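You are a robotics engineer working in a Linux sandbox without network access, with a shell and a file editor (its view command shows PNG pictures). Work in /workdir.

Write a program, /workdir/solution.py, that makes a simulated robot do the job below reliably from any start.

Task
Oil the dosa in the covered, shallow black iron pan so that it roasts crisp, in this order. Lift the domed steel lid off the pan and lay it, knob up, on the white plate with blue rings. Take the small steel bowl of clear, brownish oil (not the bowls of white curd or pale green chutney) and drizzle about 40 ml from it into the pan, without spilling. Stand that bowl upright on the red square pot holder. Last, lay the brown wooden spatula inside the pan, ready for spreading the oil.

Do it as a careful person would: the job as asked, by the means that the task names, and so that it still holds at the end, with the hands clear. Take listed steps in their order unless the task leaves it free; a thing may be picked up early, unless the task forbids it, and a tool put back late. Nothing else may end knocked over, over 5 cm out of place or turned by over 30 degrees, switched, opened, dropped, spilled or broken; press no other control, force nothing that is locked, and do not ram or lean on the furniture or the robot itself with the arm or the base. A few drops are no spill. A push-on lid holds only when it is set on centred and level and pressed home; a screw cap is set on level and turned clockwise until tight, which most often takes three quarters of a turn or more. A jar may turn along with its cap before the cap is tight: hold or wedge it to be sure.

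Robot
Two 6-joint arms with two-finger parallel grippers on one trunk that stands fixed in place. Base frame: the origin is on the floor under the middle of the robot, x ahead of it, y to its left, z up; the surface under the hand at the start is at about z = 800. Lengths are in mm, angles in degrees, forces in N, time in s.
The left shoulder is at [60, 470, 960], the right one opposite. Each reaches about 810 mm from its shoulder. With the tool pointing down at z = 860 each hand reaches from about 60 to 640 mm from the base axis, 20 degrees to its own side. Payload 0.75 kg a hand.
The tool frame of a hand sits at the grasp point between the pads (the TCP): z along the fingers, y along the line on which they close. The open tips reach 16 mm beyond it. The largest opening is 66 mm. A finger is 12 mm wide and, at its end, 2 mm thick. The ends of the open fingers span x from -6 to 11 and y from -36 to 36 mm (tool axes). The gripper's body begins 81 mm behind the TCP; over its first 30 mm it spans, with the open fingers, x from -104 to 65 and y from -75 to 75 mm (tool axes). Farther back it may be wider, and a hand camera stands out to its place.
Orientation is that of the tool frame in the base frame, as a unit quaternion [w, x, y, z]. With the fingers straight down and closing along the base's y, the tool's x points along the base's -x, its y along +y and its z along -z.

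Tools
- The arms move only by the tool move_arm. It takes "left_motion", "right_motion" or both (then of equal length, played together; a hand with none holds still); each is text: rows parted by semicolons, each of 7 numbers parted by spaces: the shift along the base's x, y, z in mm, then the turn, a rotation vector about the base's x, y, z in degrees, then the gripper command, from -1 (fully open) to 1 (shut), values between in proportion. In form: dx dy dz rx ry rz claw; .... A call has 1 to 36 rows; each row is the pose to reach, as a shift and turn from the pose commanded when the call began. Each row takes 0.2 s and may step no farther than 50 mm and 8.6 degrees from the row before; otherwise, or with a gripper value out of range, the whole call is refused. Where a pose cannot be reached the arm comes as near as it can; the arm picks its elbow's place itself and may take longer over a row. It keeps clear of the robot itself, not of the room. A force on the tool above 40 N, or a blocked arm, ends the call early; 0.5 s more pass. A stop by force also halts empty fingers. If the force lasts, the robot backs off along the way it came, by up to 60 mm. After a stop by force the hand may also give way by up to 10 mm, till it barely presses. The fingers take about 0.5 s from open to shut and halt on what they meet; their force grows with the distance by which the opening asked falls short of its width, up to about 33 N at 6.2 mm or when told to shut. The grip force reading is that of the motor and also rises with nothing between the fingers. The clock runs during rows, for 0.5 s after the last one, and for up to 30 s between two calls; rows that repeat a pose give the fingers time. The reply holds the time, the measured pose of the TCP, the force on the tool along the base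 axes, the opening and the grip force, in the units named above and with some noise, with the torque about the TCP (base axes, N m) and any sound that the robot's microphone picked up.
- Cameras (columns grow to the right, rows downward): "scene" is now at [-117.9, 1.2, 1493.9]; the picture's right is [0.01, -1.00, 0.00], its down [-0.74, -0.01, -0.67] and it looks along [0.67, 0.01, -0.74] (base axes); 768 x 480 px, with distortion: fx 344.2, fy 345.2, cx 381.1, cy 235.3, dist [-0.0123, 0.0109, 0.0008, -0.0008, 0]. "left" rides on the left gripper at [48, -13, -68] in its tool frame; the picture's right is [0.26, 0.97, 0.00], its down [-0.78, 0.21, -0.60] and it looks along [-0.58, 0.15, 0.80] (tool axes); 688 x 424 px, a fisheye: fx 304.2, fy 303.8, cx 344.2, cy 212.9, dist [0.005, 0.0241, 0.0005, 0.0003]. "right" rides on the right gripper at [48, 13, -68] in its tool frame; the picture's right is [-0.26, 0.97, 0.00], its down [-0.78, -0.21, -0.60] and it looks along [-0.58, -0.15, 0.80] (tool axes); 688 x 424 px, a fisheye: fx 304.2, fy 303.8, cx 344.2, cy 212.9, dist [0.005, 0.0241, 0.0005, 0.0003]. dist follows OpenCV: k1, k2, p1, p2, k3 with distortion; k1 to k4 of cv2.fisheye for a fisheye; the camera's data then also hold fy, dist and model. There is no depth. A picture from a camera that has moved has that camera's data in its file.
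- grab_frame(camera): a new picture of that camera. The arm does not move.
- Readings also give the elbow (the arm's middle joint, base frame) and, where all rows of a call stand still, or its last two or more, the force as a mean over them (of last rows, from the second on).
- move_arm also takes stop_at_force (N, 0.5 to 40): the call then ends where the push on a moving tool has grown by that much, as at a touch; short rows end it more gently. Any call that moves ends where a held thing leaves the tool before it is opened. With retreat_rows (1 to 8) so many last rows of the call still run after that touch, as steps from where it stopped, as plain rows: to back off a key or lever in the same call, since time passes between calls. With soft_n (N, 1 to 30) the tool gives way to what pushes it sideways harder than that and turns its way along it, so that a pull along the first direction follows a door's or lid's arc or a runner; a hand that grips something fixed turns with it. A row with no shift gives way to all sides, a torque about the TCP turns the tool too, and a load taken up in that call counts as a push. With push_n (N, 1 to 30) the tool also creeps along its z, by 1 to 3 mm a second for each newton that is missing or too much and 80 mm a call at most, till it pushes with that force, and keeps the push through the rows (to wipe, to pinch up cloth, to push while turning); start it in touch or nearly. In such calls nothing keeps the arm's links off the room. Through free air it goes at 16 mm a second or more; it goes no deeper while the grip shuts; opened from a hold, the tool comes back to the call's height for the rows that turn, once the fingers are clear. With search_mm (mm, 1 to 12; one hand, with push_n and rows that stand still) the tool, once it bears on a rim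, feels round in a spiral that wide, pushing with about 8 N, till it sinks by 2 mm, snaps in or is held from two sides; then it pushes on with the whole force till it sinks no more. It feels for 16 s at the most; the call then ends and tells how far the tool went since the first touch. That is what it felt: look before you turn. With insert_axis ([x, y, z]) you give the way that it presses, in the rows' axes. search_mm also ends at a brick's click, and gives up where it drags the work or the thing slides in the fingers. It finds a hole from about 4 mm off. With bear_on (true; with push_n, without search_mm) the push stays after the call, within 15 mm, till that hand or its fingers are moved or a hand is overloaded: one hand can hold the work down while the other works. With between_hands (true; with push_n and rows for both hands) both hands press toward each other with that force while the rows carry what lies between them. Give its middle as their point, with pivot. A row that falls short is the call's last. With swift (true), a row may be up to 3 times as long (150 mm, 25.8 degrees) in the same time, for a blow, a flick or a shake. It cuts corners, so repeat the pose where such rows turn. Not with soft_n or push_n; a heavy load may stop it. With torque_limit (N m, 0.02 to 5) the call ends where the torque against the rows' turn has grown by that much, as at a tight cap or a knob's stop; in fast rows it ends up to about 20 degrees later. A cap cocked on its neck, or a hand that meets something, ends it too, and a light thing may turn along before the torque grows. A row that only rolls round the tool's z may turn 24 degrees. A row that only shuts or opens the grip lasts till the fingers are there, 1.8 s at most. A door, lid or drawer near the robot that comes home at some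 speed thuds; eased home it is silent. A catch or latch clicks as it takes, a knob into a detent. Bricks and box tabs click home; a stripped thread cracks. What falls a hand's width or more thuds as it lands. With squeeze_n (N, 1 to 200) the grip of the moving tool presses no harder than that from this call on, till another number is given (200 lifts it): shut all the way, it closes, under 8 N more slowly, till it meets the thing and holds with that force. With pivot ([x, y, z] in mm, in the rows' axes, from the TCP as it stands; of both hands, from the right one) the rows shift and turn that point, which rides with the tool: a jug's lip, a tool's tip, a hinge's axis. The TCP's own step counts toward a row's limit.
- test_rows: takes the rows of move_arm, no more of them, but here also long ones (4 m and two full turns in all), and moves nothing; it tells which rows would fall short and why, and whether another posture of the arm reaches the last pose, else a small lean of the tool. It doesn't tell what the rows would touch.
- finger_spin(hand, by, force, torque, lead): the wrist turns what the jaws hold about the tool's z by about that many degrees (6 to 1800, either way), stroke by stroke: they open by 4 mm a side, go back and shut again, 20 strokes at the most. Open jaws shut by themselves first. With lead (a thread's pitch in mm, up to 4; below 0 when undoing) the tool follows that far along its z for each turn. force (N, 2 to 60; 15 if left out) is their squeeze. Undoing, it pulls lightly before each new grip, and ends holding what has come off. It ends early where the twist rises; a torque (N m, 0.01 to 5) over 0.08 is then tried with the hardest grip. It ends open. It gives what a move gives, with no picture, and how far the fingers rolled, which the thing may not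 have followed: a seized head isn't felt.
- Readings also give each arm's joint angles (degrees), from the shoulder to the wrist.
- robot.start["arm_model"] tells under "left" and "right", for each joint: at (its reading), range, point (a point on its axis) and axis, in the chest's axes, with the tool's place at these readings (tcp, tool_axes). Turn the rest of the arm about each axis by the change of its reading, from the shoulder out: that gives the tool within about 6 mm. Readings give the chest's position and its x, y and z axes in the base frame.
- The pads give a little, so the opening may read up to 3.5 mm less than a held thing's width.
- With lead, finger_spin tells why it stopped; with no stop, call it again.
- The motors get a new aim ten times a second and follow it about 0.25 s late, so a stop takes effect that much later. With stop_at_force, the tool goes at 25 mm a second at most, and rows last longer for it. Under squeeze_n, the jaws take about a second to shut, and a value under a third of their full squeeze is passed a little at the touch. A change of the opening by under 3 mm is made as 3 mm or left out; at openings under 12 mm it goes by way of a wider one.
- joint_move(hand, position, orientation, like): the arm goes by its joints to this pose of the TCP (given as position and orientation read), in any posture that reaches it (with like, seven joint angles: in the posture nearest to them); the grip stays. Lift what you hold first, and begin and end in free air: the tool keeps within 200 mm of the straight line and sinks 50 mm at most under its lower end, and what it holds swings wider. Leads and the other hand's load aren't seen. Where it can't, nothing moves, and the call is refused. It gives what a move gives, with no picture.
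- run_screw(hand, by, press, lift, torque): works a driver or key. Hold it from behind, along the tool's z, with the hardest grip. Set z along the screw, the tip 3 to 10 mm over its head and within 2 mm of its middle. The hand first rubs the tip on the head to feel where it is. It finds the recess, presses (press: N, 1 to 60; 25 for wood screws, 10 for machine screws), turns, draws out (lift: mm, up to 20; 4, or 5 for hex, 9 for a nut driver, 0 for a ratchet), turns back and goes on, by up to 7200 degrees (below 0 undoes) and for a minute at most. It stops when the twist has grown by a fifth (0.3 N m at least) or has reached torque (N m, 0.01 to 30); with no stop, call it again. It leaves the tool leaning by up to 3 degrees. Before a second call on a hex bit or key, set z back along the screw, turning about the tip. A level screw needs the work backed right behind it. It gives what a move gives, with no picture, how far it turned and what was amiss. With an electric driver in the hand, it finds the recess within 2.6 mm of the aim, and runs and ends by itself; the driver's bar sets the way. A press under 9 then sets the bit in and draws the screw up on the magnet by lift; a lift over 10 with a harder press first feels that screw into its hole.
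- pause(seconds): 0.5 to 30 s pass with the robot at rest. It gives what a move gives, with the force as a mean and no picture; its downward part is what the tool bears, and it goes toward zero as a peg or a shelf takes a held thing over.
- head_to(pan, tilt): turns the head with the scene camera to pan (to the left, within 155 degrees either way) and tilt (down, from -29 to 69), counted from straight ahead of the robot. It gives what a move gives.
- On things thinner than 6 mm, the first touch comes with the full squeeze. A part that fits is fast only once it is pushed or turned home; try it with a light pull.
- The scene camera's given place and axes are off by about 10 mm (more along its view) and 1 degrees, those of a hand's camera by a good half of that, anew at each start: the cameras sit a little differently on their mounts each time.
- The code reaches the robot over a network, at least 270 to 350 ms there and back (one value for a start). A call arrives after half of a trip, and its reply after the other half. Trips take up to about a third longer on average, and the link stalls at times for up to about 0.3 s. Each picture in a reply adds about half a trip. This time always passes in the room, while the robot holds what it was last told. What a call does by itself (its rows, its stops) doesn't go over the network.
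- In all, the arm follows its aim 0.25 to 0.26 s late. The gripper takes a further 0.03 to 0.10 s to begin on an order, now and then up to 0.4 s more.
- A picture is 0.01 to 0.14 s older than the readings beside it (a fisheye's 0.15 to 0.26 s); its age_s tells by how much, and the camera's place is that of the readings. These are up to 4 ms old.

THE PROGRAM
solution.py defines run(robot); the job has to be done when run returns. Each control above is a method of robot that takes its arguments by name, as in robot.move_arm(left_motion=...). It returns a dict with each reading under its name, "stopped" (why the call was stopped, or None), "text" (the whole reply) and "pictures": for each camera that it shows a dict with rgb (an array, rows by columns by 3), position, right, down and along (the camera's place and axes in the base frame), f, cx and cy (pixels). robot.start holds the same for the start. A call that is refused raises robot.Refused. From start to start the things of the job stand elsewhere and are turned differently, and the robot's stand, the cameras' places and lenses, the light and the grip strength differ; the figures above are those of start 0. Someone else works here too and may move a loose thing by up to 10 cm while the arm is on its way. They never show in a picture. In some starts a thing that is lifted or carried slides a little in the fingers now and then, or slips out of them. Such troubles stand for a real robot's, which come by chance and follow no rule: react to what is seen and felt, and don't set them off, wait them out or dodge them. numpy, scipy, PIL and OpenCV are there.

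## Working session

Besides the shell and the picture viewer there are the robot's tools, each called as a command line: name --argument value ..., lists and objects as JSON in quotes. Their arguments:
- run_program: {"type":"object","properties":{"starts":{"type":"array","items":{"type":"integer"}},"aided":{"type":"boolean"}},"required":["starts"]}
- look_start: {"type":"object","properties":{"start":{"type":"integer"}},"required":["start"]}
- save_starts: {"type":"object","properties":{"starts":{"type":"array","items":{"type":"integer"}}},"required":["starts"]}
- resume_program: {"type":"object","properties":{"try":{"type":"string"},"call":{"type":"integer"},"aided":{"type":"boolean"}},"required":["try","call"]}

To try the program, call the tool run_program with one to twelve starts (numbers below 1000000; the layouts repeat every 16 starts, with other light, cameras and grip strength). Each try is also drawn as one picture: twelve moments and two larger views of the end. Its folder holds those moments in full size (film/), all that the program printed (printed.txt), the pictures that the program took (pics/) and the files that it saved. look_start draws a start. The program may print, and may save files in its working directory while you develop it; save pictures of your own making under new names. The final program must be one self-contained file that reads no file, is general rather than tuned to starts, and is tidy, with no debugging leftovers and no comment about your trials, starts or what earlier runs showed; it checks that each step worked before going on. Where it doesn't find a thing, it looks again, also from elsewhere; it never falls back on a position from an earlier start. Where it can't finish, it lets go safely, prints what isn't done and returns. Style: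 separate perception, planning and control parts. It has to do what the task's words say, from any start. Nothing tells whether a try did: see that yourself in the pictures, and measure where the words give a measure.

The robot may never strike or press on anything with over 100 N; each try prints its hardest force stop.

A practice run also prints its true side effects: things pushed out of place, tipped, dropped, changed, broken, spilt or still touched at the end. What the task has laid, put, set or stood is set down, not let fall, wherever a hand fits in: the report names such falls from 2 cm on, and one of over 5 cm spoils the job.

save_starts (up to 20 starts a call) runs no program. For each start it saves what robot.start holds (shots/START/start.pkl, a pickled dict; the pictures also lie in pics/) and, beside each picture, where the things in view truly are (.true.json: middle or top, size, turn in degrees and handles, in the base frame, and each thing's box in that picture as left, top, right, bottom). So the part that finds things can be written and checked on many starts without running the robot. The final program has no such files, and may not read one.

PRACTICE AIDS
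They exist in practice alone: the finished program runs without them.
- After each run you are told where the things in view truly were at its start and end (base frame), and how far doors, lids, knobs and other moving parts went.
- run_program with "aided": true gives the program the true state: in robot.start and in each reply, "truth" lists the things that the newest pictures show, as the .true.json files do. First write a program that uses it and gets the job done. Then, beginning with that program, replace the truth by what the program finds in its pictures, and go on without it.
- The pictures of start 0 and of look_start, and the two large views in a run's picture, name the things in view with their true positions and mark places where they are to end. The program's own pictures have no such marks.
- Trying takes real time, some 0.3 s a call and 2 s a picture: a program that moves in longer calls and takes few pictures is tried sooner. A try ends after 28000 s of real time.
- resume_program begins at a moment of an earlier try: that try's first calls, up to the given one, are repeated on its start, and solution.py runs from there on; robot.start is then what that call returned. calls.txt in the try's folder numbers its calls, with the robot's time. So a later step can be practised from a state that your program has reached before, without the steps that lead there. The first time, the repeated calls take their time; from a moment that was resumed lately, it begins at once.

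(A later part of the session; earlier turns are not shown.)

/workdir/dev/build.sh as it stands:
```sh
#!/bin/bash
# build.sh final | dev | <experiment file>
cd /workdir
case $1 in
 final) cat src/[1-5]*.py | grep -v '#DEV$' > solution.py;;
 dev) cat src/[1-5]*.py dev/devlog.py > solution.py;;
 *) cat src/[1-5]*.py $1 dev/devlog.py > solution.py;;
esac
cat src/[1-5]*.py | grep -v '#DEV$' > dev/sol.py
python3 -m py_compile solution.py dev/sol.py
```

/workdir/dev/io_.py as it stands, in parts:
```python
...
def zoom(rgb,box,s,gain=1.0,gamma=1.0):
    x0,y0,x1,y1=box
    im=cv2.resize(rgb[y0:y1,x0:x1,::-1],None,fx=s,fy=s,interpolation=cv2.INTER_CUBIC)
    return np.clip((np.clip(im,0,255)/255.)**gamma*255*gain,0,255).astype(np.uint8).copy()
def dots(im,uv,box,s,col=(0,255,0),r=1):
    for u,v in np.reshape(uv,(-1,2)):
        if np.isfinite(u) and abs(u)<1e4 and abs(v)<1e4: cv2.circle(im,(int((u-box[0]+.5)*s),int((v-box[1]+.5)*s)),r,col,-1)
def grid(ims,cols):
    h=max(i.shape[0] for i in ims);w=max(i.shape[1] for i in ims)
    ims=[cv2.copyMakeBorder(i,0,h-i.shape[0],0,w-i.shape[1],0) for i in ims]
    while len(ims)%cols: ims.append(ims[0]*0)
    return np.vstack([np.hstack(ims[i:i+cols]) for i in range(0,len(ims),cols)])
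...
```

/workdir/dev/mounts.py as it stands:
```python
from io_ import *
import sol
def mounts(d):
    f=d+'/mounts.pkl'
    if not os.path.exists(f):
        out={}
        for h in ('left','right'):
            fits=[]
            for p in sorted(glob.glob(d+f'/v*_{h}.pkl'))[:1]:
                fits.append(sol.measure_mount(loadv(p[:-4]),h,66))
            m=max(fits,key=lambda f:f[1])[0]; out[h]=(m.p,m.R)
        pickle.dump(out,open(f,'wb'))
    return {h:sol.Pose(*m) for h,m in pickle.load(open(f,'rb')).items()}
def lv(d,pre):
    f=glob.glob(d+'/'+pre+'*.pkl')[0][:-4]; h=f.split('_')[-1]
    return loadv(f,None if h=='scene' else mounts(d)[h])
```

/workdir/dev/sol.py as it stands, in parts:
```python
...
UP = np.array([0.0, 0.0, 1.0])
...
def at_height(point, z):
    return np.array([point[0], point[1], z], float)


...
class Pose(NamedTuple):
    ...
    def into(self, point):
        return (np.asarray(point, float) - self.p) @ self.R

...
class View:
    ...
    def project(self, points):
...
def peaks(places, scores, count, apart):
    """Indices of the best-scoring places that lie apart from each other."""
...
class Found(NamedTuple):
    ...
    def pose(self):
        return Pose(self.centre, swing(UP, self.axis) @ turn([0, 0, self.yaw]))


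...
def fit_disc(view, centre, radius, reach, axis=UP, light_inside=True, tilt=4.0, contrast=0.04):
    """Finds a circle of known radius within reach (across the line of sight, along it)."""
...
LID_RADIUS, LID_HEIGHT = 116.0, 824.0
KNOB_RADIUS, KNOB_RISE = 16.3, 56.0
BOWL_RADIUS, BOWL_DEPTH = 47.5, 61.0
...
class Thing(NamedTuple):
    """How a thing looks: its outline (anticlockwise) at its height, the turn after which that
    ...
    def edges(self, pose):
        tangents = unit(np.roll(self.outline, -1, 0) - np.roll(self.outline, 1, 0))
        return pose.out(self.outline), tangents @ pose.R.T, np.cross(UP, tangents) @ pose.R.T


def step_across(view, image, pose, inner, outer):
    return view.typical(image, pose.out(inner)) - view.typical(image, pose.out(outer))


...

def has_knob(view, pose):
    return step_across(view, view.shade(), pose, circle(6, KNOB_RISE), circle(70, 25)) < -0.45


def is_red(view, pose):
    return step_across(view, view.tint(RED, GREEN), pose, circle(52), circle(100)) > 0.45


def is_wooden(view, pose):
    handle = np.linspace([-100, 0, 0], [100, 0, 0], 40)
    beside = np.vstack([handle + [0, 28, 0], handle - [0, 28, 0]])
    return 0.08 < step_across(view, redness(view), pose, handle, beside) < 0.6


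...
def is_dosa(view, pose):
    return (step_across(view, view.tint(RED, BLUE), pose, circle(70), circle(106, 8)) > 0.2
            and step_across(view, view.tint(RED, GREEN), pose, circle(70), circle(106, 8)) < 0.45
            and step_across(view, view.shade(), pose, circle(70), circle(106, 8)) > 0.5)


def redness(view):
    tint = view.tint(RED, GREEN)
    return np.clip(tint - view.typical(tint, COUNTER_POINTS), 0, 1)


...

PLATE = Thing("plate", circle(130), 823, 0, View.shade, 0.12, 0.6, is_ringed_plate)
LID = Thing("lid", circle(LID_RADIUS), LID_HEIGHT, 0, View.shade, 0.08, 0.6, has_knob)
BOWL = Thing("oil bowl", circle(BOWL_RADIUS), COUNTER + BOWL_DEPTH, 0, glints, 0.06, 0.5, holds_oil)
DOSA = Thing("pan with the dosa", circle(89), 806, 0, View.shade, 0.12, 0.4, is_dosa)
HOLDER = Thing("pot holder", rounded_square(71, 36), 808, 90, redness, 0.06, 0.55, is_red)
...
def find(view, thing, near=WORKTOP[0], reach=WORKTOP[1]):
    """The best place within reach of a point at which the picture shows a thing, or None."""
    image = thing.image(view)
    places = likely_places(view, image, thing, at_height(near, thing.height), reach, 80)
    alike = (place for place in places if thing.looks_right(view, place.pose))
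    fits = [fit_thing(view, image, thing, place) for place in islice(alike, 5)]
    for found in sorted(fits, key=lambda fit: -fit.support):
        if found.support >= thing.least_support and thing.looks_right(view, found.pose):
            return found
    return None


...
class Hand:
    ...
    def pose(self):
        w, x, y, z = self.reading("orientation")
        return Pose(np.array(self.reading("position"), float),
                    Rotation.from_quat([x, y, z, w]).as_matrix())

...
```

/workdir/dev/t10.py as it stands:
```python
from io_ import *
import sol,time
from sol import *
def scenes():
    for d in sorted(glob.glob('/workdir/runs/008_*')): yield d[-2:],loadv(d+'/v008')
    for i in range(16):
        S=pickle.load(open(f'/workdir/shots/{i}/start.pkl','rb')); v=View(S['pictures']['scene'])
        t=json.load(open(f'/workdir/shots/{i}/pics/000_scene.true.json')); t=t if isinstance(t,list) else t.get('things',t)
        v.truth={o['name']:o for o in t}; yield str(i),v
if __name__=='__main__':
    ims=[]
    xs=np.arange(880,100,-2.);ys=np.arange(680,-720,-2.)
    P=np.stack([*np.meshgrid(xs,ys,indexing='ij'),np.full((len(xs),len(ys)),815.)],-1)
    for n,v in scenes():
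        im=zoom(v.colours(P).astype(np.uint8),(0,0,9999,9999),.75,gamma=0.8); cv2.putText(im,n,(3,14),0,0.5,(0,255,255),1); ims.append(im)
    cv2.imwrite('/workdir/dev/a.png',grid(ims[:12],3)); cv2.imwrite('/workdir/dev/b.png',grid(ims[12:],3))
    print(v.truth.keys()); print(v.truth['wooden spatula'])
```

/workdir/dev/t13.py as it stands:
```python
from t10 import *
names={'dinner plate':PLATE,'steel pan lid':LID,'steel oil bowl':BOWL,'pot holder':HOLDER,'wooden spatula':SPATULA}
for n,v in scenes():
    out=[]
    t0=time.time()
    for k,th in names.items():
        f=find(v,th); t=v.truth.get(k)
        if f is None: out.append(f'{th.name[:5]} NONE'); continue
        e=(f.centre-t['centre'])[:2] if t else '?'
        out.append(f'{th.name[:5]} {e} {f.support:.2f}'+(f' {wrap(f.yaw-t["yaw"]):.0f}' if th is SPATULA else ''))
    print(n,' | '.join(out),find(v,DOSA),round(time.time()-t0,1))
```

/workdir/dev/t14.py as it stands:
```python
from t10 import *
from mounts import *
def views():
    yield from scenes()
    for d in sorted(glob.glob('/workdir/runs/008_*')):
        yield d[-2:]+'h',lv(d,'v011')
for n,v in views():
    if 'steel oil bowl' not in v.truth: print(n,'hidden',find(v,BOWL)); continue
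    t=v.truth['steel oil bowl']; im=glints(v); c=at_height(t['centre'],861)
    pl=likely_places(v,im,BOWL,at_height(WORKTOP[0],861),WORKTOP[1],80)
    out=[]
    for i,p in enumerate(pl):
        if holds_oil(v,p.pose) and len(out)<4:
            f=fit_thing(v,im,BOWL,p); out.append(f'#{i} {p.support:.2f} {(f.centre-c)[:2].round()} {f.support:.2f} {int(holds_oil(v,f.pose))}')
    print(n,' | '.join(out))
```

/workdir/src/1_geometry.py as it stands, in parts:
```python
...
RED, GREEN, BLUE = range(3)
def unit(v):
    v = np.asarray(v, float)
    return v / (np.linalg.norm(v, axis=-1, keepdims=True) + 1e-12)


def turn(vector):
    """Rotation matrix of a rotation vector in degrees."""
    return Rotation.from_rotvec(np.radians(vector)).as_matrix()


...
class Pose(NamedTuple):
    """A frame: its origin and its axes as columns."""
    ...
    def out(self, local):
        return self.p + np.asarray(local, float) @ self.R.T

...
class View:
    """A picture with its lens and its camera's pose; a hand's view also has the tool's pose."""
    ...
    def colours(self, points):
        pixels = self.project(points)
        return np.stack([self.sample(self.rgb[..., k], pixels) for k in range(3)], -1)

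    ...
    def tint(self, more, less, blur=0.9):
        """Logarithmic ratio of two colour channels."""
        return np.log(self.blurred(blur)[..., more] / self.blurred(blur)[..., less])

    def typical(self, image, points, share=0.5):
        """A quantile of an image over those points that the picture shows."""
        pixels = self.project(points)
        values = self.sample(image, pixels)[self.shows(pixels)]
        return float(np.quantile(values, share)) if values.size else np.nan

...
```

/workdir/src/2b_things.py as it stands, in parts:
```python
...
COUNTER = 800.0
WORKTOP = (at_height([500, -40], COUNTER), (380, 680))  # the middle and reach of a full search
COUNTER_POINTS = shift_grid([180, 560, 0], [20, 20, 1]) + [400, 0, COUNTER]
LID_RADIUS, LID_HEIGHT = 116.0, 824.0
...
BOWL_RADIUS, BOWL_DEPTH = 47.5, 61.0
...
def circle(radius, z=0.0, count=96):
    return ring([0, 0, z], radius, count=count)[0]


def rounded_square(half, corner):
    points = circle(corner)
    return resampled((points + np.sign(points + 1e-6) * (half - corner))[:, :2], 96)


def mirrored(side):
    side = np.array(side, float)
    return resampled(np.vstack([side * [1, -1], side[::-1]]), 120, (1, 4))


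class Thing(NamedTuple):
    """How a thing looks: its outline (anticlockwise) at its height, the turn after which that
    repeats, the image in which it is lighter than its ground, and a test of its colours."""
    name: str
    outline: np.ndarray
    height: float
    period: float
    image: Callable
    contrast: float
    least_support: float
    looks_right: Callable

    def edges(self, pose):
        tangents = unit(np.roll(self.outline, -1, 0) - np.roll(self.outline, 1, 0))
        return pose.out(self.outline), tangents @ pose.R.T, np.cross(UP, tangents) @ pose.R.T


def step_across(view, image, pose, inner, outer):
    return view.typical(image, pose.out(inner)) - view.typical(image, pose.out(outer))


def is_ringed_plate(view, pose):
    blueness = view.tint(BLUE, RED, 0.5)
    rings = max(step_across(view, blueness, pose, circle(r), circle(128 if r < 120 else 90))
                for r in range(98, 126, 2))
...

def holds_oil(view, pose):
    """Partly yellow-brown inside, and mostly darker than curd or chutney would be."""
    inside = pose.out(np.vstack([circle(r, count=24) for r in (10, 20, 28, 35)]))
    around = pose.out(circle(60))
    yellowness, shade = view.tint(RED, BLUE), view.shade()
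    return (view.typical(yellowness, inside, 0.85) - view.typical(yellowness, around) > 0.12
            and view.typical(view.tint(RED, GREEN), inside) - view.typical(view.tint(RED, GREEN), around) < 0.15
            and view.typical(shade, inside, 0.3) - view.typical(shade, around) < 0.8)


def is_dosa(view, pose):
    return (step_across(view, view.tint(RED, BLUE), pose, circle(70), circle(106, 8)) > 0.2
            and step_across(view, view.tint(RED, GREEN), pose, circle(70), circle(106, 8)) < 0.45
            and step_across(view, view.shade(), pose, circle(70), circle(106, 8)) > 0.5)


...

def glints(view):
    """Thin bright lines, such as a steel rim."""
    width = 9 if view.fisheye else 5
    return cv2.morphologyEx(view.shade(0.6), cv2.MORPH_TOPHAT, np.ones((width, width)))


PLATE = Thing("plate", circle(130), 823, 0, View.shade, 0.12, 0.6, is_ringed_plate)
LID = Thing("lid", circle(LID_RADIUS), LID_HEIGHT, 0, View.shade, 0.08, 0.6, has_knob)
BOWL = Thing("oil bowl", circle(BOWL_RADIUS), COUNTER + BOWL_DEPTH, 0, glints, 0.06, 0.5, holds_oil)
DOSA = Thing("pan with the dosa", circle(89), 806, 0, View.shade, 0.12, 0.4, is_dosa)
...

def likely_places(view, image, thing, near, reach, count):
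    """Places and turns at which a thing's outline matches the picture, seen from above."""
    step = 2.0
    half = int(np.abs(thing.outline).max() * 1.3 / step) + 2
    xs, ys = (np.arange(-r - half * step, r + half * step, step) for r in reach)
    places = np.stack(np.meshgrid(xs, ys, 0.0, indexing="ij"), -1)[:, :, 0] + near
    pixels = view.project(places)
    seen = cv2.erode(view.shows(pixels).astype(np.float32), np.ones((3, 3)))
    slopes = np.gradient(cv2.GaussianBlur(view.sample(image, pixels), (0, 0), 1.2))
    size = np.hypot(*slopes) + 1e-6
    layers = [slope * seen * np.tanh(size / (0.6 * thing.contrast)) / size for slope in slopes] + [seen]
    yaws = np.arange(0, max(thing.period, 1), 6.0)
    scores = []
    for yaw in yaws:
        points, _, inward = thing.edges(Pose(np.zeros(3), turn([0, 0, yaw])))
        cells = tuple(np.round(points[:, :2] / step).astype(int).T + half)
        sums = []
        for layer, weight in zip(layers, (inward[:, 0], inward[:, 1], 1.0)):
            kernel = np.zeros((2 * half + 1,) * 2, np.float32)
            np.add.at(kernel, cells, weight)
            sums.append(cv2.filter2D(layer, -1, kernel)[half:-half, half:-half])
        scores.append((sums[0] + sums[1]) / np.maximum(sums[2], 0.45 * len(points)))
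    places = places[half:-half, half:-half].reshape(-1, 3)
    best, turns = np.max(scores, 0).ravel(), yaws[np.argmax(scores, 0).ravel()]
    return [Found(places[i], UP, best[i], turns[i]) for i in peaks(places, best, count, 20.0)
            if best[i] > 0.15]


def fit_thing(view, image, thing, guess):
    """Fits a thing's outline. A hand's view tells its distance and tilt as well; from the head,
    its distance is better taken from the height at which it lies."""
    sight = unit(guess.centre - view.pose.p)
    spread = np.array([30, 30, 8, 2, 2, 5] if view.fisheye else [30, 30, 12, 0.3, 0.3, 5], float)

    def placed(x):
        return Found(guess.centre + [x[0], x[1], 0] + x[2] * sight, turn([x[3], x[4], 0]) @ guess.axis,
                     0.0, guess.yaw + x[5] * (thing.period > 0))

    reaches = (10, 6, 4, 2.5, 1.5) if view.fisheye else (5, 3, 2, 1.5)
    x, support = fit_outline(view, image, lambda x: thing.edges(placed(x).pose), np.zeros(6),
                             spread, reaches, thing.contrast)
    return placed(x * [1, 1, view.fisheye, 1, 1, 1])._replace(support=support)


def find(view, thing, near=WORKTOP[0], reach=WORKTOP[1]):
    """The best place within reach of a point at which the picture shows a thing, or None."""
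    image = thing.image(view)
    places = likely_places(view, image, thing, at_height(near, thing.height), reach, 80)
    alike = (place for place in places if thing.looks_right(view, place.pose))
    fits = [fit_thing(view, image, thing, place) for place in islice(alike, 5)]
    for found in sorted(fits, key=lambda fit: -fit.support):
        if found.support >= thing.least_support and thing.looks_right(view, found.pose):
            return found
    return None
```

```bash
cd /workdir; python3 - <<'E'
s=open('src/2b_things.py').read()
a=s.index('def holds_oil'); b=s.index('def is_dosa')
s=s[:a]+'''def holds_oil(view, pose):
    """Yellow-brown where the bowl's floor shows, yellower there than the far wall and the
    outside, and darker than curd or chutney would be."""
    nearer = unit(view.pose.p - pose.p) * [1, 1, 0]
    floor, far_wall, outside = (pose.p + circle(r) + nearer * d for r, d in ((15, 28), (5, -46), (6, 80)))
    yellowness, shade = view.tint(RED, BLUE), view.shade()
    plain = max(view.typical(yellowness, far_wall), view.typical(yellowness, outside))
    return (view.typical(yellowness, floor, 0.7) - plain > 0.1
            and abs(view.typical(view.tint(RED, GREEN), floor) - 0.1) < 0.25
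            and view.typical(shade, pose.out(circle(30))) - view.typical(shade, COUNTER_POINTS) < 0.8)


'''+s[b:]
a=s.index('def glints'); b=s.index('PLATE = Thing')
s=s[:a]+s[b:]
s=s.replace("0, glints, 0.06, 0.5, holds_oil","0, View.shade, 0.05, 0.5, holds_oil")
open('src/2b_things.py','w').write(s)
E
dev/build.sh final; cd dev; sed -i 's/im=glints(v)/im=v.shade()/; s/WORKTOP\[1\],80)/WORKTOP[1],300)/; s/len(out)<4/len(out)<5/' t14.py; time python3 t14.py
```

```text
16 #5 0.58 [-24. -14.] 0.80 1 | #7 0.57 [-53. -94.] 0.50 1 | #175 0.32 [-23. -15.] 0.80 1 | #257 0.28 [-53. -73.] 0.34 1 | #282 0.27 [-354. -226.] 0.21 1
17 #54 0.40 [-136. -318.] 0.51 0 | #55 0.40 [ 3. -5.] 0.59 1 | #63 0.39 [-25. -77.] 0.47 1 | #141 0.34 [-27. -63.] 0.29 1 | #197 0.30 [ -4. -95.] 0.28 1
18 #15 0.51 [-0. 12.] 0.76 1 | #29 0.46 [-32. -64.] 0.49 1 | #37 0.44 [-145. -304.] 0.58 0 | #170 0.33 [-543. -190.] 0.31 1 | #220 0.30 [-31. -64.] 0.50 1
21 #9 0.53 [-27. -82.] 0.49 1 | #10 0.53 [-396. -514.] 0.37 1 | #12 0.51 [ 4. -4.] 0.69 1 | #46 0.41 [-143. -321.] 0.44 1 | #136 0.34 [-29. -61.] 0.36 1
23 #10 0.54 [  9. -16.] 0.71 1 | #30 0.46 [-19. -92.] 0.47 1 | #159 0.32 [  8. -16.] 0.71 1 | #163 0.32 [-21. -75.] 0.31 1 | #213 0.30 [-143. -336.] 0.35 1
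24 #12 0.55 [-13.  -5.] 0.73 1 | #32 0.48 [-145. -320.] 0.50 1 | #44 0.43 [-37. -78.] 0.50 1 | #68 0.40 [-387. -100.] 0.45 1 | #153 0.33 [-40. -60.] 0.35 1
26 #8 0.56 [-16.   8.] 0.79 1 | #40 0.44 [-152. -300.] 0.50 1 | #44 0.43 [-40. -64.] 0.50 1 | #243 0.29 [-40. -63.] 0.44 1
30 #29 0.46 [-30.  -1.] 0.82 1 | #39 0.43 [-167. -318.] 0.43 1 | #76 0.39 [-55. -71.] 0.47 1 | #126 0.35 [-454. -168.] 0.33 1 | #141 0.34 [-61. -82.] 0.34 1
0 #1 0.60 [16. -4.] 0.68 1 | #65 0.40 [ 14. -12.] 0.59 1 | #67 0.40 [-135. -328.] 0.47 1 | #223 0.30 [ 50. 414.] 0.44 0 | #250 0.29 [ 77. 378.] 0.35 0
1 #8 0.54 [161. 204.] 0.58 1 | #44 0.45 [100. 409.] 0.44 1 | #130 0.36 [  8. -72.] 0.35 1 | #202 0.32 [150. 391.] 0.28 0 | #283 0.28 [102. 174.] 0.26 1
2 #0 0.72 [-12.  -4.] 0.78 1 | #71 0.40 [-571. -381.] 0.30 0 | #130 0.36 [ -27. -387.] 0.43 1 | #135 0.35 [ 31. 382.] 0.27 0 | #170 0.33 [ 50. 413.] 0.34 1
3 #9 0.54 [-12.  20.] 0.68 1 | #19 0.49 [ 34. -76.] 0.46 0 | #20 0.49 [ 43. 272.] 0.42 1 | #21 0.49 [ 72. 344.] 0.49 1 | #53 0.41 [ 74. 463.] 0.40 1
4 #35 0.48 [ -3. -14.] 0.78 1 | #38 0.47 [ 29. 431.] 0.28 1 | #51 0.44 [-32. -87.] 0.51 1 | #52 0.44 [-146. -329.] 0.42 0 | #54 0.44 [ 50. 290.] 0.41 1
5 #7 0.57 [ -1. -83.] 0.53 1 | #10 0.56 [33.  1.] 0.66 1 | #28 0.48 [ 90. 234.] 0.49 0 | #56 0.42 [ 47. 526.] 0.47 1 | #58 0.42 [  7. -56.] 0.49 1
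6 #11 0.52 [  8. -10.] 0.79 1 | #42 0.44 [142. 172.] 0.51 1 | #91 0.38 [108. 364.] 0.36 1 | #151 0.34 [  6. -14.] 0.63 1 | #194 0.31 [ 84. 199.] 0.48 1
7 #14 0.53 [-386. -505.] 0.39 0 | #23 0.49 [8. 8.] 0.74 1 | #30 0.48 [-23. -72.] 0.49 1 | #66 0.42 [  1. -32.] 0.47 1 | #76 0.41 [-22. -47.] 0.56 1
8 #0 0.69 [22. -6.] 0.71 1 | #12 0.56 [-14. -73.] 0.56 1 | #18 0.51 [-382. -523.] 0.41 1 | #31 0.49 [ 96. 199.] 0.53 1 | #50 0.44 [ 43. 450.] 0.43 0
9 #26 0.48 [  48. -356.] 0.34 0 | #49 0.43 [-15. -90.] 0.46 1 | #52 0.43 [ 73. 421.] 0.39 1 | #63 0.42 [ 122. -405.] 0.47 0 | #70 0.41 [ 14. -14.] 0.72 1
10 #13 0.53 [-383. -512.] 0.39 1 | #15 0.53 [10.  1.] 0.77 1 | #26 0.47 [-444. -512.] 0.28 0 | #38 0.46 [ 55. 218.] 0.49 1 | #61 0.42 [ 63. 258.] 0.43 1
11 #1 0.67 [13. -9.] 0.66 1 | #78 0.40 [  83. -122.] 0.47 1 | #86 0.39 [-147. -329.] 0.49 0 | #92 0.39 [ 69. 237.] 0.46 1 | #127 0.36 [ 88. 225.] 0.39 1
12 #12 0.53 [31. -3.] 0.61 1 | #26 0.49 [  0. -84.] 0.48 1 | #38 0.46 [ 80. 269.] 0.44 1 | #87 0.39 [ 93. 452.] 0.40 1 | #163 0.32 [ 90. 235.] 0.38 0
13 #13 0.57 [-18. -19.] 0.78 1 | #23 0.51 [119. 366.] 0.58 1 | #33 0.49 [105. 162.] 0.48 1 | #40 0.48 [ 99. 368.] 0.42 1 | #73 0.42 [-442. -190.] 0.34 1
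14 #24 0.49 [-23. -14.] 0.75 1 | #36 0.46 [ 39. 177.] 0.48 1 | #64 0.41 [-47. -83.] 0.46 1 | #71 0.40 [187. 784.] 0.40 1 | #93 0.38 [-439. -185.] 0.38 1
15 #0 0.65 [ 79. 209.] 0.69 1 | #10 0.56 [ 68. 451.] 0.55 1 | #74 0.39 [-33. 684.] 0.39 1 | #83 0.38 [-20. 642.] 0.40 1 | #147 0.34 [-36. 701.] 0.22 0
16h #0 0.89 [  1. -11.] 0.99 1 | #62 0.37 [-155.  123.] 0.20 1 | #71 0.35 [-10. -25.] 0.42 1 | #72 0.35 [  11. -106.] 0.20 1 | #74 0.34 [-163.  137.] 0.19 1
17h #0 0.84 [-3.  3.] 0.94 1 | #55 0.41 [ 12. -89.] 0.26 1 | #103 0.29 [  7. -22.] 0.20 1 | #117 0.27 [-33. -94.] 0.14 1 | #126 0.25 [129. 170.] 0.31 0
18h #0 0.89 [-6.  1.] 0.99 1 | #78 0.32 [ 7. -6.] 0.17 1 | #117 0.25 [144. 167.] 0.25 0 | #133 0.22 [ -7. -17.] 0.19 1 | #148 0.19 [  7. -60.] 0.15 1
21h #0 0.82 [-2.  1.] 0.97 1 | #48 0.43 [ 188. -283.] 0.31 0 | #98 0.31 [ 13. -92.] 0.19 1 | #104 0.30 [-36. -95.] 0.14 1 | #123 0.27 [-165.  179.] 0.13 0
23h #0 0.84 [-5. -4.] 0.97 1 | #72 0.42 [ 71. 147.] 0.19 1 | #80 0.40 [120. 152.] 0.30 1 | #93 0.38 [ 18. -95.] 0.21 1 | #110 0.35 [176. 201.] 0.49 1
24h #0 0.83 [-2.  0.] 0.98 1 | #69 0.37 [ 79. 161.] 0.16 1 | #86 0.33 [   6. -100.] 0.36 1 | #87 0.33 [158. -41.] 0.26 1 | #122 0.28 [ 20. -21.] 0.28 1
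26h #1 0.78 [-6. -8.] 0.97 1 | #36 0.49 [ 59. 139.] 0.30 0 | #41 0.47 [150. 186.] 0.47 1 | #53 0.45 [ 76. 139.] 0.20 0 | #67 0.42 [ 15. -99.] 0.23 1
30h #0 0.94 [-4. -7.] 0.99 1 | #40 0.45 [  13. -102.] 0.21 1 | #96 0.34 [ -33. -107.] 0.17 1 | #102 0.33 [-14. -20.] 0.47 1 | #119 0.31 [103. 140.] 0.27 0
real	1m32.721s
user	1m32.420s
sys	0m0.247s
```

```bash
cd /workdir; sed -i 's/reach, 80)/reach, 200)/; s/islice(alike, 5)/islice(alike, 6)/' src/2b_things.py; dev/build.sh final; cd dev; cat > t15.py <<'E'
from mounts import *
from sol import *
import time
ims=[]
for d in sorted(glob.glob('/workdir/runs/008_*')):
    for p in ('v021','v023'):
        v=lv(d,p); t=v.truth['steel pan lid']; c=at_height(t['centre'],824); t0=time.time()
        f=find(v,LID,c,(110,110))
        im=zoom(v.rgb,(0,0,688,424),.56,gamma=.7)
        k=fit_disc(v,f.pose.out([0,0,56]) if f else c+[0,0,56],KNOB_RADIUS,(25,20),f.axis if f else UP,False,1.0,0.1)
        if f: dots(im,v.project(LID.edges(f.pose)[0]),(0,0),.56)
        dots(im,v.project(k.pose.out(circle(KNOB_RADIUS,count=24))),(0,0),.56,(0,0,255))
        print(d[-2:],p,f and (f.centre-c,round(f.support,2),f.axis*57),'knob',k.centre-c,round(k.support,2),f and f.pose.into(k.centre),round(time.time()-t0,1)); ims.append(im)
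cv2.imwrite('b.png',grid(ims,4))
E
python3 t15.py
```

```text
16 v021 (array([-0.2,  4.7, -3.1]), 0.9, array([-0.7, -1. , 57. ])) knob [ 0.5  4.3 56.1] 0.81 [ 1.4  0.7 59.2] 0.7
16 v023 (array([ 2.4,  6.1, -3.4]), 0.96, array([ 0.4,  2. , 57. ])) knob [ 0.1  2.3 55.5] 0.85 [-2.7 -5.8 58.7] 1.2
17 v021 (array([-11.4,   2.5,  -1.7]), 0.96, array([ 2.1,  0.9, 57. ])) knob [-8.7  4.7 59.8] 0.87 [ 0.4  1.2 61.7] 0.6
17 v023 (array([-6.5,  7.6, -2. ]), 1.0, array([ 0.8,  3.6, 56.9])) knob [-2.3  6.3 58.2] 0.72 [ 3.3 -5.2 60. ] 1.1
18 v021 (array([-1.1,  1.3, -0.8]), 0.96, array([-0. ,  0.1, 57. ])) knob [-1.7  2.9 61.4] 0.89 [-0.6  1.5 62.2] 0.6
18 v023 (array([ 1.3,  2.7, -1.1]), 0.96, array([ 0.7,  2.2, 57. ])) knob [-1.1  2.  59.1] 0.85 [-3.1 -3.  60.1] 1.4
21 v021 (array([-11. ,   9.4,  -2.8]), 0.93, array([ 2.1,  0.6, 57. ])) knob [-5.7  9.4 56.6] 0.84 [ 3.2 -0.7 59.6] 0.5
21 v023 (array([-6.2, 11.3, -3. ]), 1.0, array([ 1.6,  2.8, 56.9])) knob [-0.9  8.9 56.3] 0.73 [ 3.6 -5.3 59.2] 1.3
23 v021 (array([-3.2, -7.7,  4. ]), 0.95, array([ 0.7,  2.1, 57. ])) knob [-4.3 -3.9 65.4] 0.82 [-1.8  1.5 61.5] 0.8
23 v023 (array([-3.6, -4.2,  3.3]), 0.98, array([-0.8,  4.2, 56.8])) knob [-3.3 -3.2 63. ] 0.77 [ 1.1 -3.4 59.6] 1.3
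24 v021 (array([ -7.5, -15.6,   5. ]), 0.96, array([ 0.2,  3.2, 56.9])) knob [ -8.3 -10.7  65.5] 0.85 [-1.   1.5 60.7] 0.7
24 v023 (array([-5.3, -8.9,  2.6]), 0.98, array([-0.8,  5.6, 56.7])) knob [-5.6 -7.  62. ] 0.82 [ 0.5 -4.  59.2] 1.2
26 v021 (array([-3.4,  8.8, -2.6]), 0.96, array([ 0.4, -0.8, 57. ])) knob [-2.2  8.6 59.5] 0.84 [ 0.7  0.7 62. ] 0.6
26 v023 (array([-0.2,  9.1, -1.8]), 0.9, array([ 1.1,  1.4, 57. ])) knob [-0.1  5.8 58. ] 0.85 [-1.  -4.8 59.7] 1.0
30 v021 (array([-5.1,  0.1, -2.4]), 0.91, array([ 0.4,  0.6, 57. ])) knob [-4.4  1.9 59.3] 0.85 [ 0.2  1.2 61.7] 0.7
30 v023 (array([-2.3,  2.6, -2.9]), 0.96, array([ 0.7,  2.5, 56.9])) knob [-2.2  1.9 57.1] 0.82 [-0.7 -3.4 60. ] 1.4
```

View /workdir/dev/b.png

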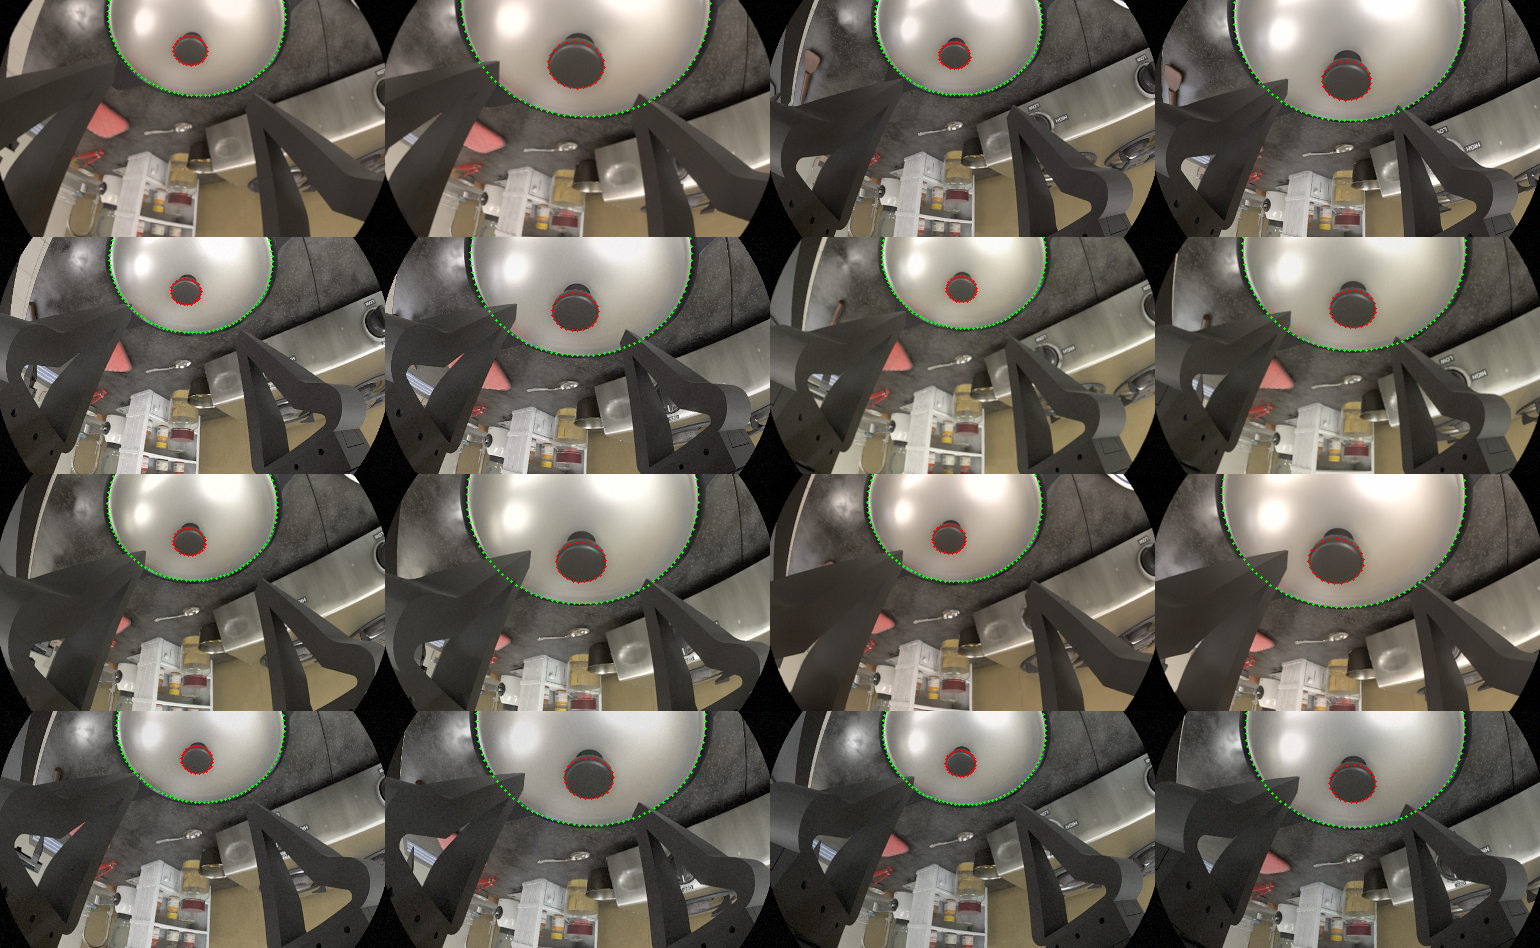

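```bash
cd /workdir; sed -i 's/KNOB_RADIUS, KNOB_RISE = 16.3, 56.0/KNOB_RADIUS, KNOB_RISE = 16.8, 56.5/' src/2b_things.py; dev/build.sh final; cd dev; cat > t15.py <<'E'
from mounts import *
from sol import *
import time
ims=[]
d='/workdir/runs/006_start3'
for p in ('v040','v054'):
    v=lv(d,p); im=zoom(v.rgb,(150,170,600,370),3,gamma=.8)
    for th,k in ((LID,'steel pan lid'),(PLATE,'dinner plate'),(DOSA,'iron dosa pan')):
        f=find(v,th); print(p,th.name,f and (f.centre-v.truth[k]['centre'],f.support))
        if f: dots(im,v.project(th.edges(f.pose)[0]),(150,170),3,(0,0,255) if th is LID else (0,255,0))
    ims.append(im)
print(v.truth['iron dosa pan'],v.truth.get('ragi dosa'),v.truth['steel pan lid'],v.truth['dinner plate'])
cv2.imwrite('b.png',grid(ims,1))
E
python3 t15.py
```

```text
v040 lid None
v040 plate (array([-5.8, 14.1, 11. ]), 1.0)
v040 pan with the dosa (array([-11. ,  16.4,  -7. ]), 0.8066809177398682)
v054 lid None
v054 plate (array([-5.7, 14.1, 11. ]), 1.0)
v054 pan with the dosa (array([-7.2, 17.1, -7. ]), 0.5542537768681844)
{'name': 'iron dosa pan', 'centre': [400.0, 0.0, 813.0], 'size': [351.0, 251.0, 26.0], 'yaw': -90.0, 'tilt': 0, 'foot_top_z': [800.0, 826.0]} {'name': 'ragi dosa', 'centre': [400.0, 0.0, 805.0], 'corners': [[482.0, -52.0, 805.0], [463.0, 81.0, 808.0], [331.0, 66.0, 805.0], [340.0, -77.0, 805.0]], 'top_z': 808.0, 'own_corners': [[370.0, 92.0, 805.0], [304.0, -12.0, 805.0], [412.0, -94.0, 805.0], [496.0, 2.0, 805.0]], 'lies_open': 1.0} {'name': 'steel pan lid', 'centre': [384.0, 323.0, 851.0], 'size': [232.0, 232.0, 64.0], 'yaw': -61.0, 'tilt': 1, 'foot_top_z': [816.0, 885.0]} {'name': 'dinner plate', 'centre': [380.0, 320.0, 812.0], 'size': [260.0, 260.0, 24.0], 'yaw': -90.0, 'tilt': 0, 'foot_top_z': [800.0, 824.0]}
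```

View /workdir/dev/b.png

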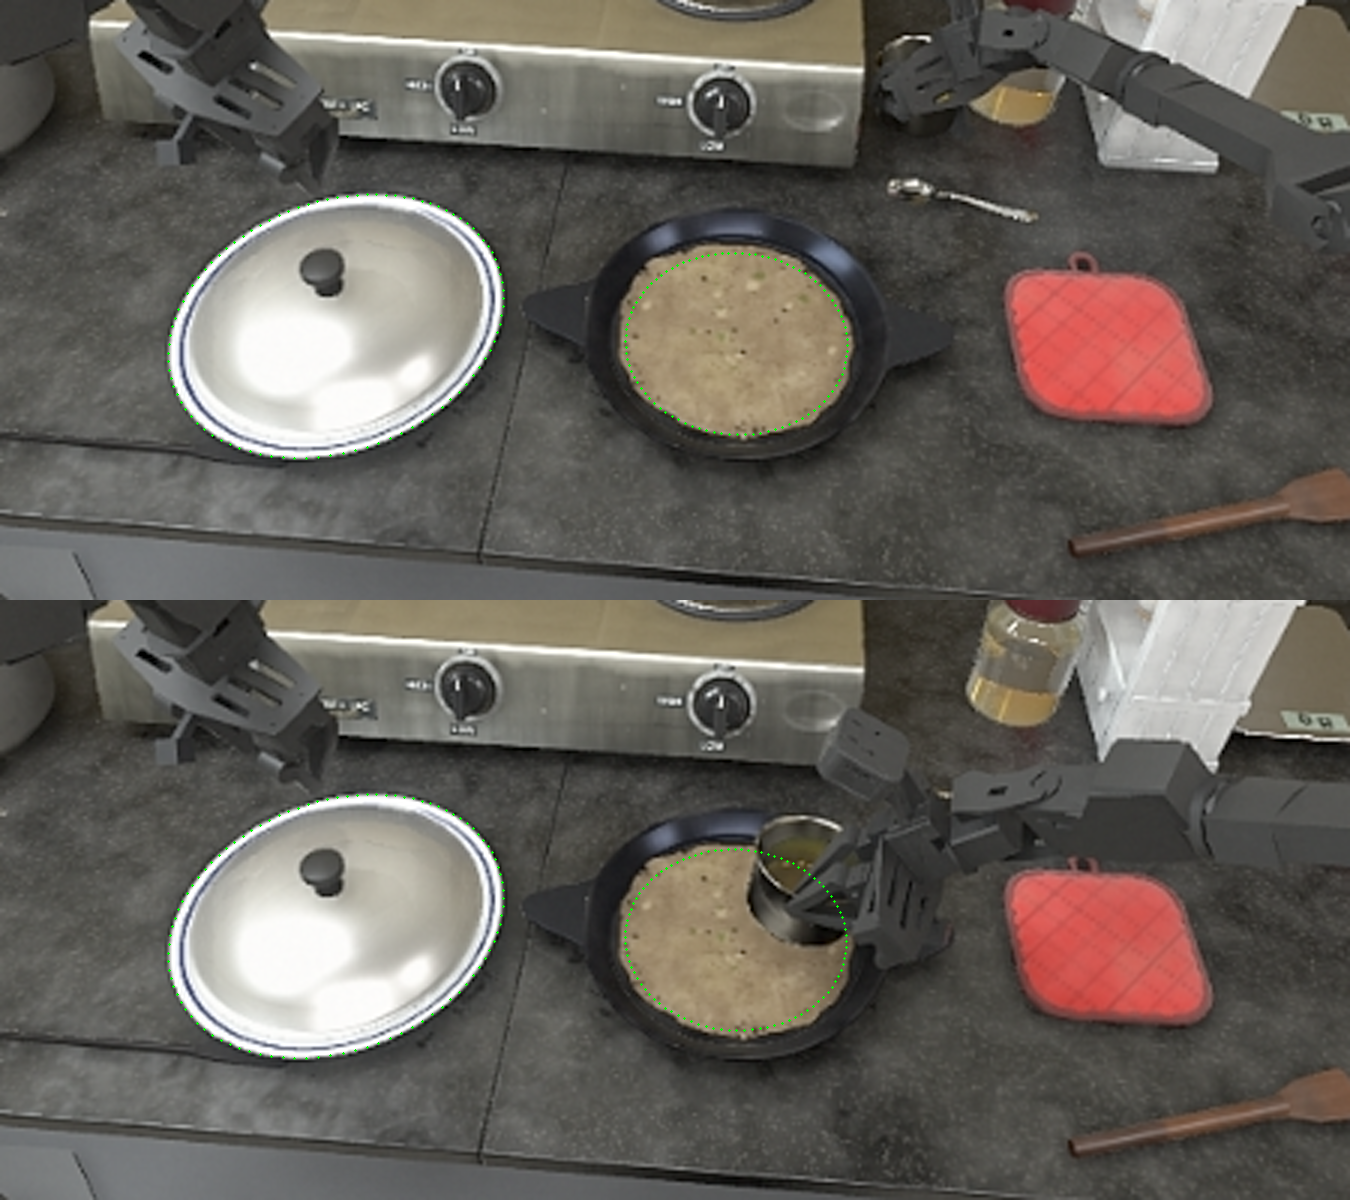

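```bash
cd /workdir; python3 - <<'E'
s=open('src/2b_things.py').read()
a=s.index('def has_knob'); b=s.index('def is_red(')
s=s[:a]+'''def has_knob(view, pose):
    return step_across(view, view.shade(), pose, circle(6, KNOB_RISE), circle(70, 25)) < -0.45


def crowns_dome(view, pose):
    """A dark knob with bright, colourless steel all round it."""
    dome = pose.out(np.vstack([circle(60, -28), circle(85, -38)]))
    shade = view.shade()
    return (view.typical(shade, dome, 0.1) - view.typical(shade, pose.out(circle(7))) > 0.35
            and view.typical(redness(view), dome) < 0.1)


'''+s[b:]
s=s.replace('''PLATE = Thing(''','''def darkness(view):
    return -view.shade()


PLATE = Thing(''')
s=s.replace('''BOWL = Thing(''','''KNOB = Thing("lid's knob", circle(KNOB_RADIUS, count=48), LID_HEIGHT + KNOB_RISE, 0, darkness, 0.1, 0.5,
             crowns_dome)
BOWL = Thing(''')
s=s.replace("circle(89), 806","circle(94), 806").replace("circle(106, 8)","circle(110, 10)")
open('src/2b_things.py','w').write(s)
E
dev/build.sh final; cd dev; cat > t15.py <<'E'
from mounts import *
from t10 import scenes
from sol import *
def views():
    yield from scenes()
    for p in ('v040','v054'): yield p,lv('/workdir/runs/006_start3',p)
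    for d in sorted(glob.glob('/workdir/runs/008_*')):
        for p in ('v021','v023'): yield d[-2:]+p,lv(d,p)
out=[]
for n,v in views():
    c=at_height(v.truth['steel pan lid']['centre'],880.5)
    f=find(v,KNOB,c,(110,110)) if v.fisheye else find(v,KNOB); out.append(f'{n} {f and ((f.centre-c).round(),round(f.support,2))}'.replace('array',''))
print(' | '.join(out))
E
python3 t15.py
```

```text
16 (([ 420., -397.,    0.]), 0.9) | 17 (([-2., -6.,  0.]), 0.83) | 18 (([-3.,  9.,  0.]), 0.81) | 21 (([-1., -2.,  0.]), 0.81) | 23 (([ 460., -407.,    0.]), 0.83) | 24 (([-10.,  -9.,   0.]), 0.81) | 26 (([ 420., -368.,    0.]), 0.88) | 30 (([-24.,   0.,   0.]), 0.83) | 0 (([ 5., -1.,  0.]), 0.81) | 1 (([ 430., -342.,    0.]), 0.8) | 2 (([-5., -4.,  0.]), 0.85) | 3 (([-11.,  16.,   0.]), 0.81) | 4 (([ -3., -10.,   0.]), 0.79) | 5 (([22.,  1.,  0.]), 0.81) | 6 (([ 3., -3.,  0.]), 0.81) | 7 (([2., 8., 0.]), 0.81) | 8 (([16., -4.,  0.]), 0.81) | 9 (([  8., -13.,   0.]), 0.81) | 10 (([ 3., -1.,  0.]), 0.81) | 11 (([ 5., -3.,  0.]), 0.81) | 12 (([15., -6.,  0.]), 0.79) | 13 (([ -8., -16.,   0.]), 0.83) | 14 (([-20., -16.,   0.]), 0.83) | 15 (([ 430., -697.,    0.]), 0.83) | v040 (([-10.,  11.,   0.]), 0.83) | v054 (([-10.,  11.,   0.]), 0.83) | 16v021 (([ 2.,  3., -5.]), 0.86) | 16v023 (([ 1.,  1., -3.]), 0.85) | 17v021 (([-7.,  2., -2.]), 0.85) | 17v023 (([ 3.,  0., -5.]), 0.7) | 18v021 (([ 0.,  1., -0.]), 0.89) | 18v023 (([ 5., -4., -5.]), 0.73) | 21v021 (([-4.,  7., -5.]), 0.82) | 21v023 (([ 0.,  8., -3.]), 0.74) | 23v021 (([-2., -6.,  4.]), 0.81) | 23v023 (([ 2., -9.,  1.]), 0.69) | 24v021 (([ -7., -13.,   5.]), 0.82) | 24v023 (([ -2., -12.,   1.]), 0.69) | 26v021 (([-0.,  7., -2.]), 0.85) | 26v023 (([ 1.,  5., -1.]), 0.77) | 30v021 (([-3., -0., -2.]), 0.85) | 30v023 (([-1.,  0.,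 -2.]), 0.81)
```

```bash
cd /workdir; python3 - <<'E'
s=open('src/2b_things.py').read()
a=s.index('class Thing'); b=s.index('def step_across')
s=s[:a]+'''class Thing(NamedTuple):
    """How a thing looks: its outline (anticlockwise) at its height, the turn after which that
    repeats, the image in which it is lighter than its ground, and a test of its colours."""
    name: str
    outline: np.ndarray
    height: float
    image: Callable
    looks_right: Callable
    contrast: float
    least_support: float = 0.5
    period: float = 0.0
    rounding: float = 0.0

    def edges(self, pose, eye=None):
        """The outline's points, tangents and inward directions, as it shows to an eye."""
        tangents = unit(np.roll(self.outline, -1, 0) - np.roll(self.outline, 1, 0)) @ pose.R.T
        points, inward = pose.out(self.outline), np.cross(pose.R[:, 2], tangents)
        if eye is not None:
            grazed = unit(np.cross(tangents, points - eye))
            points = points + self.rounding * (inward + grazed)
        return points, tangents, inward


'''+s[b:]
a=s.index('PLATE = Thing'); b=s.index('def likely_places')
s=s[:a]+'''PLATE = Thing("plate", circle(130), 823, View.shade, is_ringed_plate, 0.12, 0.6)
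LID = Thing("lid", circle(LID_RADIUS), LID_HEIGHT, View.shade, has_knob, 0.08, 0.6)
KNOB = Thing("lid's knob", circle(KNOB_RADIUS, count=48), LID_HEIGHT + KNOB_RISE, darkness,
             crowns_dome, 0.1, rounding=4.0)
BOWL = Thing("oil bowl", circle(BOWL_RADIUS), COUNTER + BOWL_DEPTH, View.shade, holds_oil, 0.05)
DOSA = Thing("pan with the dosa", circle(94), 806, View.shade, is_dosa, 0.12, 0.3)
HOLDER = Thing("pot holder", rounded_square(70, 36), 807, redness, is_red, 0.06, period=90, rounding=4.0)
SPATULA = Thing("spatula", mirrored([(-113, 5), (-50, 6.5), (53, 7.5), (78, 16.5), (108, 19), (113, 15)]),
                807, redness, is_wooden, 0.025, 0.45, period=360, rounding=5.0)


'''+s[b:]
s=s.replace("lambda x: thing.edges(placed(x).pose), np.zeros(6),\n                             spread,","lambda x: thing.edges(placed(x).pose, view.pose.p),\n                             np.zeros(6), spread,")
s=s.replace("def likely_places(view, image, thing, near, reach, count):","def likely_places(view, image, thing, near, reach, yaw):")
s=s.replace("    yaws = np.arange(0, max(thing.period, 1), 6.0)\n    scores = []\n    for yaw in yaws:\n        points, _, inward = thing.edges(Pose(np.zeros(3), turn([0, 0, yaw])))",
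"    yaws = np.arange(0, max(thing.period, 1), 6.0) if yaw is None else yaw + np.arange(-24, 25, 4.0)\n    scores = []\n    for each in yaws:\n        points, _, inward = thing.edges(Pose(np.zeros(3), turn([0, 0, each])))")
s=s.replace("peaks(places, best, count, 20.0)","peaks(places, best, 200, 20.0)")
s=s.replace("def find(view, thing, near=WORKTOP[0], reach=WORKTOP[1]):","def find(view, thing, near=WORKTOP[0], reach=WORKTOP[1], yaw=None):").replace("reach, 200)","reach, yaw)")
s=s.replace("""    dome = pose.out(np.vstack([circle(60, -28), circle(85, -38)]))
    shade = view.shade()
    return (view.typical(shade, dome, 0.1) - view.typical(shade, pose.out(circle(7))) > 0.35
""","""    dome = pose.out(np.vstack([circle(60, -28), circle(80, -36), circle(100, -46)]))
    shade = view.shade()
    return (view.typical(shade, dome, 0.05) - view.typical(shade, pose.out(circle(7))) > 0.3
""")
open('src/2b_things.py','w').write(s)
E
dev/build.sh final; cd dev; python3 t15.py; sed -i 's/KNOB,c,(110,110)/KNOB,c,(60,60)/' t15.py; python3 t13.py | cut -c1-200 | head -8
```

```text
16 (([-39., -14.,   0.]), 1.0) | 17 (([-23.,  -4.,   0.]), 0.98) | 18 (([-26.,   9.,   0.]), 0.94) | 21 (([-21.,  -2.,   0.]), 0.96) | 23 (([-20., -16.,   0.]), 0.92) | 24 (([-29.,  -9.,   0.]), 0.98) | 26 (([-26.,   4.,   0.]), 0.9) | 30 (([-45.,   2.,   0.]), 0.94) | 0 (([120., -16.,   0.]), 0.84) | 1 (([-5., -8.,  0.]), 0.94) | 2 (([-27.,  -4.,   0.]), 0.97) | 3 (([-31.,  16.,   0.]), 0.95) | 4 (([-24., -10.,   0.]), 0.97) | 5 (([-1., -0.,  0.]), 1.0) | 6 (([-19.,  -2.,   0.]), 0.94) | 7 (([123., 408.,   0.]), 0.69) | 8 (([-7., -5.,  0.]), 1.0) | 9 (([-14., -12.,   0.]), 0.95) | 10 (([-18.,  -1.,   0.]), 0.88) | 11 (([-18.,  -4.,   0.]), 1.0) | 12 (([-7., -7.,  0.]), 0.96) | 13 (([-30., -18.,   0.]),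 0.93) | 14 (([-40., -15.,   0.]), 0.85) | 15 (([-48., -10.,   0.]), 1.0) | v040 (([-30.,  -2.,   0.]), 0.96) | v054 (([-29.,  -2.,   0.]), 0.97) | 16v021 None | 16v023 None | 17v021 None | 17v023 None | 18v021 None | 18v023 None | 21v021 None | 21v023 None | 23v021 None | 23v023 (([-13.,   5.,   1.]), 0.53) | 24v021 None | 24v023 None | 26v021 None | 26v023 None | 30v021 None | 30v023 None
16 plate [-12.  -18.1] 1.00 | lid [-17.3 -12.5] 0.98 | oil b [-23.6 -14.4] 0.80 | pot h NONE | spatu NONE None 16.6
17 plate [-3.2 -8.3] 1.00 | lid [-1.9 -6.7] 0.97 | oil b [ 2.7 -5.4] 0.59 | pot h NONE | spatu NONE None 16.6
18 plate [-2.8 16.4] 1.00 | lid [-4.2 10. ] 0.97 | oil b [-0.4 11.7] 0.76 | pot h [13.1 -0.7] 0.71 | spatu NONE None 17.8
21 plate [ 5.7 -0.7] 1.00 | lid [-0.2 -1.6] 1.00 | oil b [ 2.5 -4.3] 0.73 | pot h NONE | spatu NONE None 16.4
23 plate [ -0.1 -19. ] 1.00 | lid [  1.3 -16.9] 0.97 | oil b [  8.1 -15.9] 0.71 | pot h NONE | spatu NONE None 17.2
24 plate [ -8.7 -19.2] 1.00 | lid [ -8.2 -10. ] 1.00 | oil b [-13.3  -4.8] 0.73 | pot h NONE | spatu NONE None 16.9
26 plate [-2.3 -7. ] 1.00 | lid [-5.2  4.3] 0.98 | oil b [-16.2   8. ] 0.79 | pot h [-9.2 26. ] 0.58 | spatu NONE None 15.9
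30 plate [-19.7  -1.1] 1.00 | lid [-24.7   0.1] 0.96 | oil b [-30.4  -0.9] 0.82 | pot h [-22.3  11.1] 0.61 | spatu [-18.8  11.8] 0.47 1 None 14.0
```

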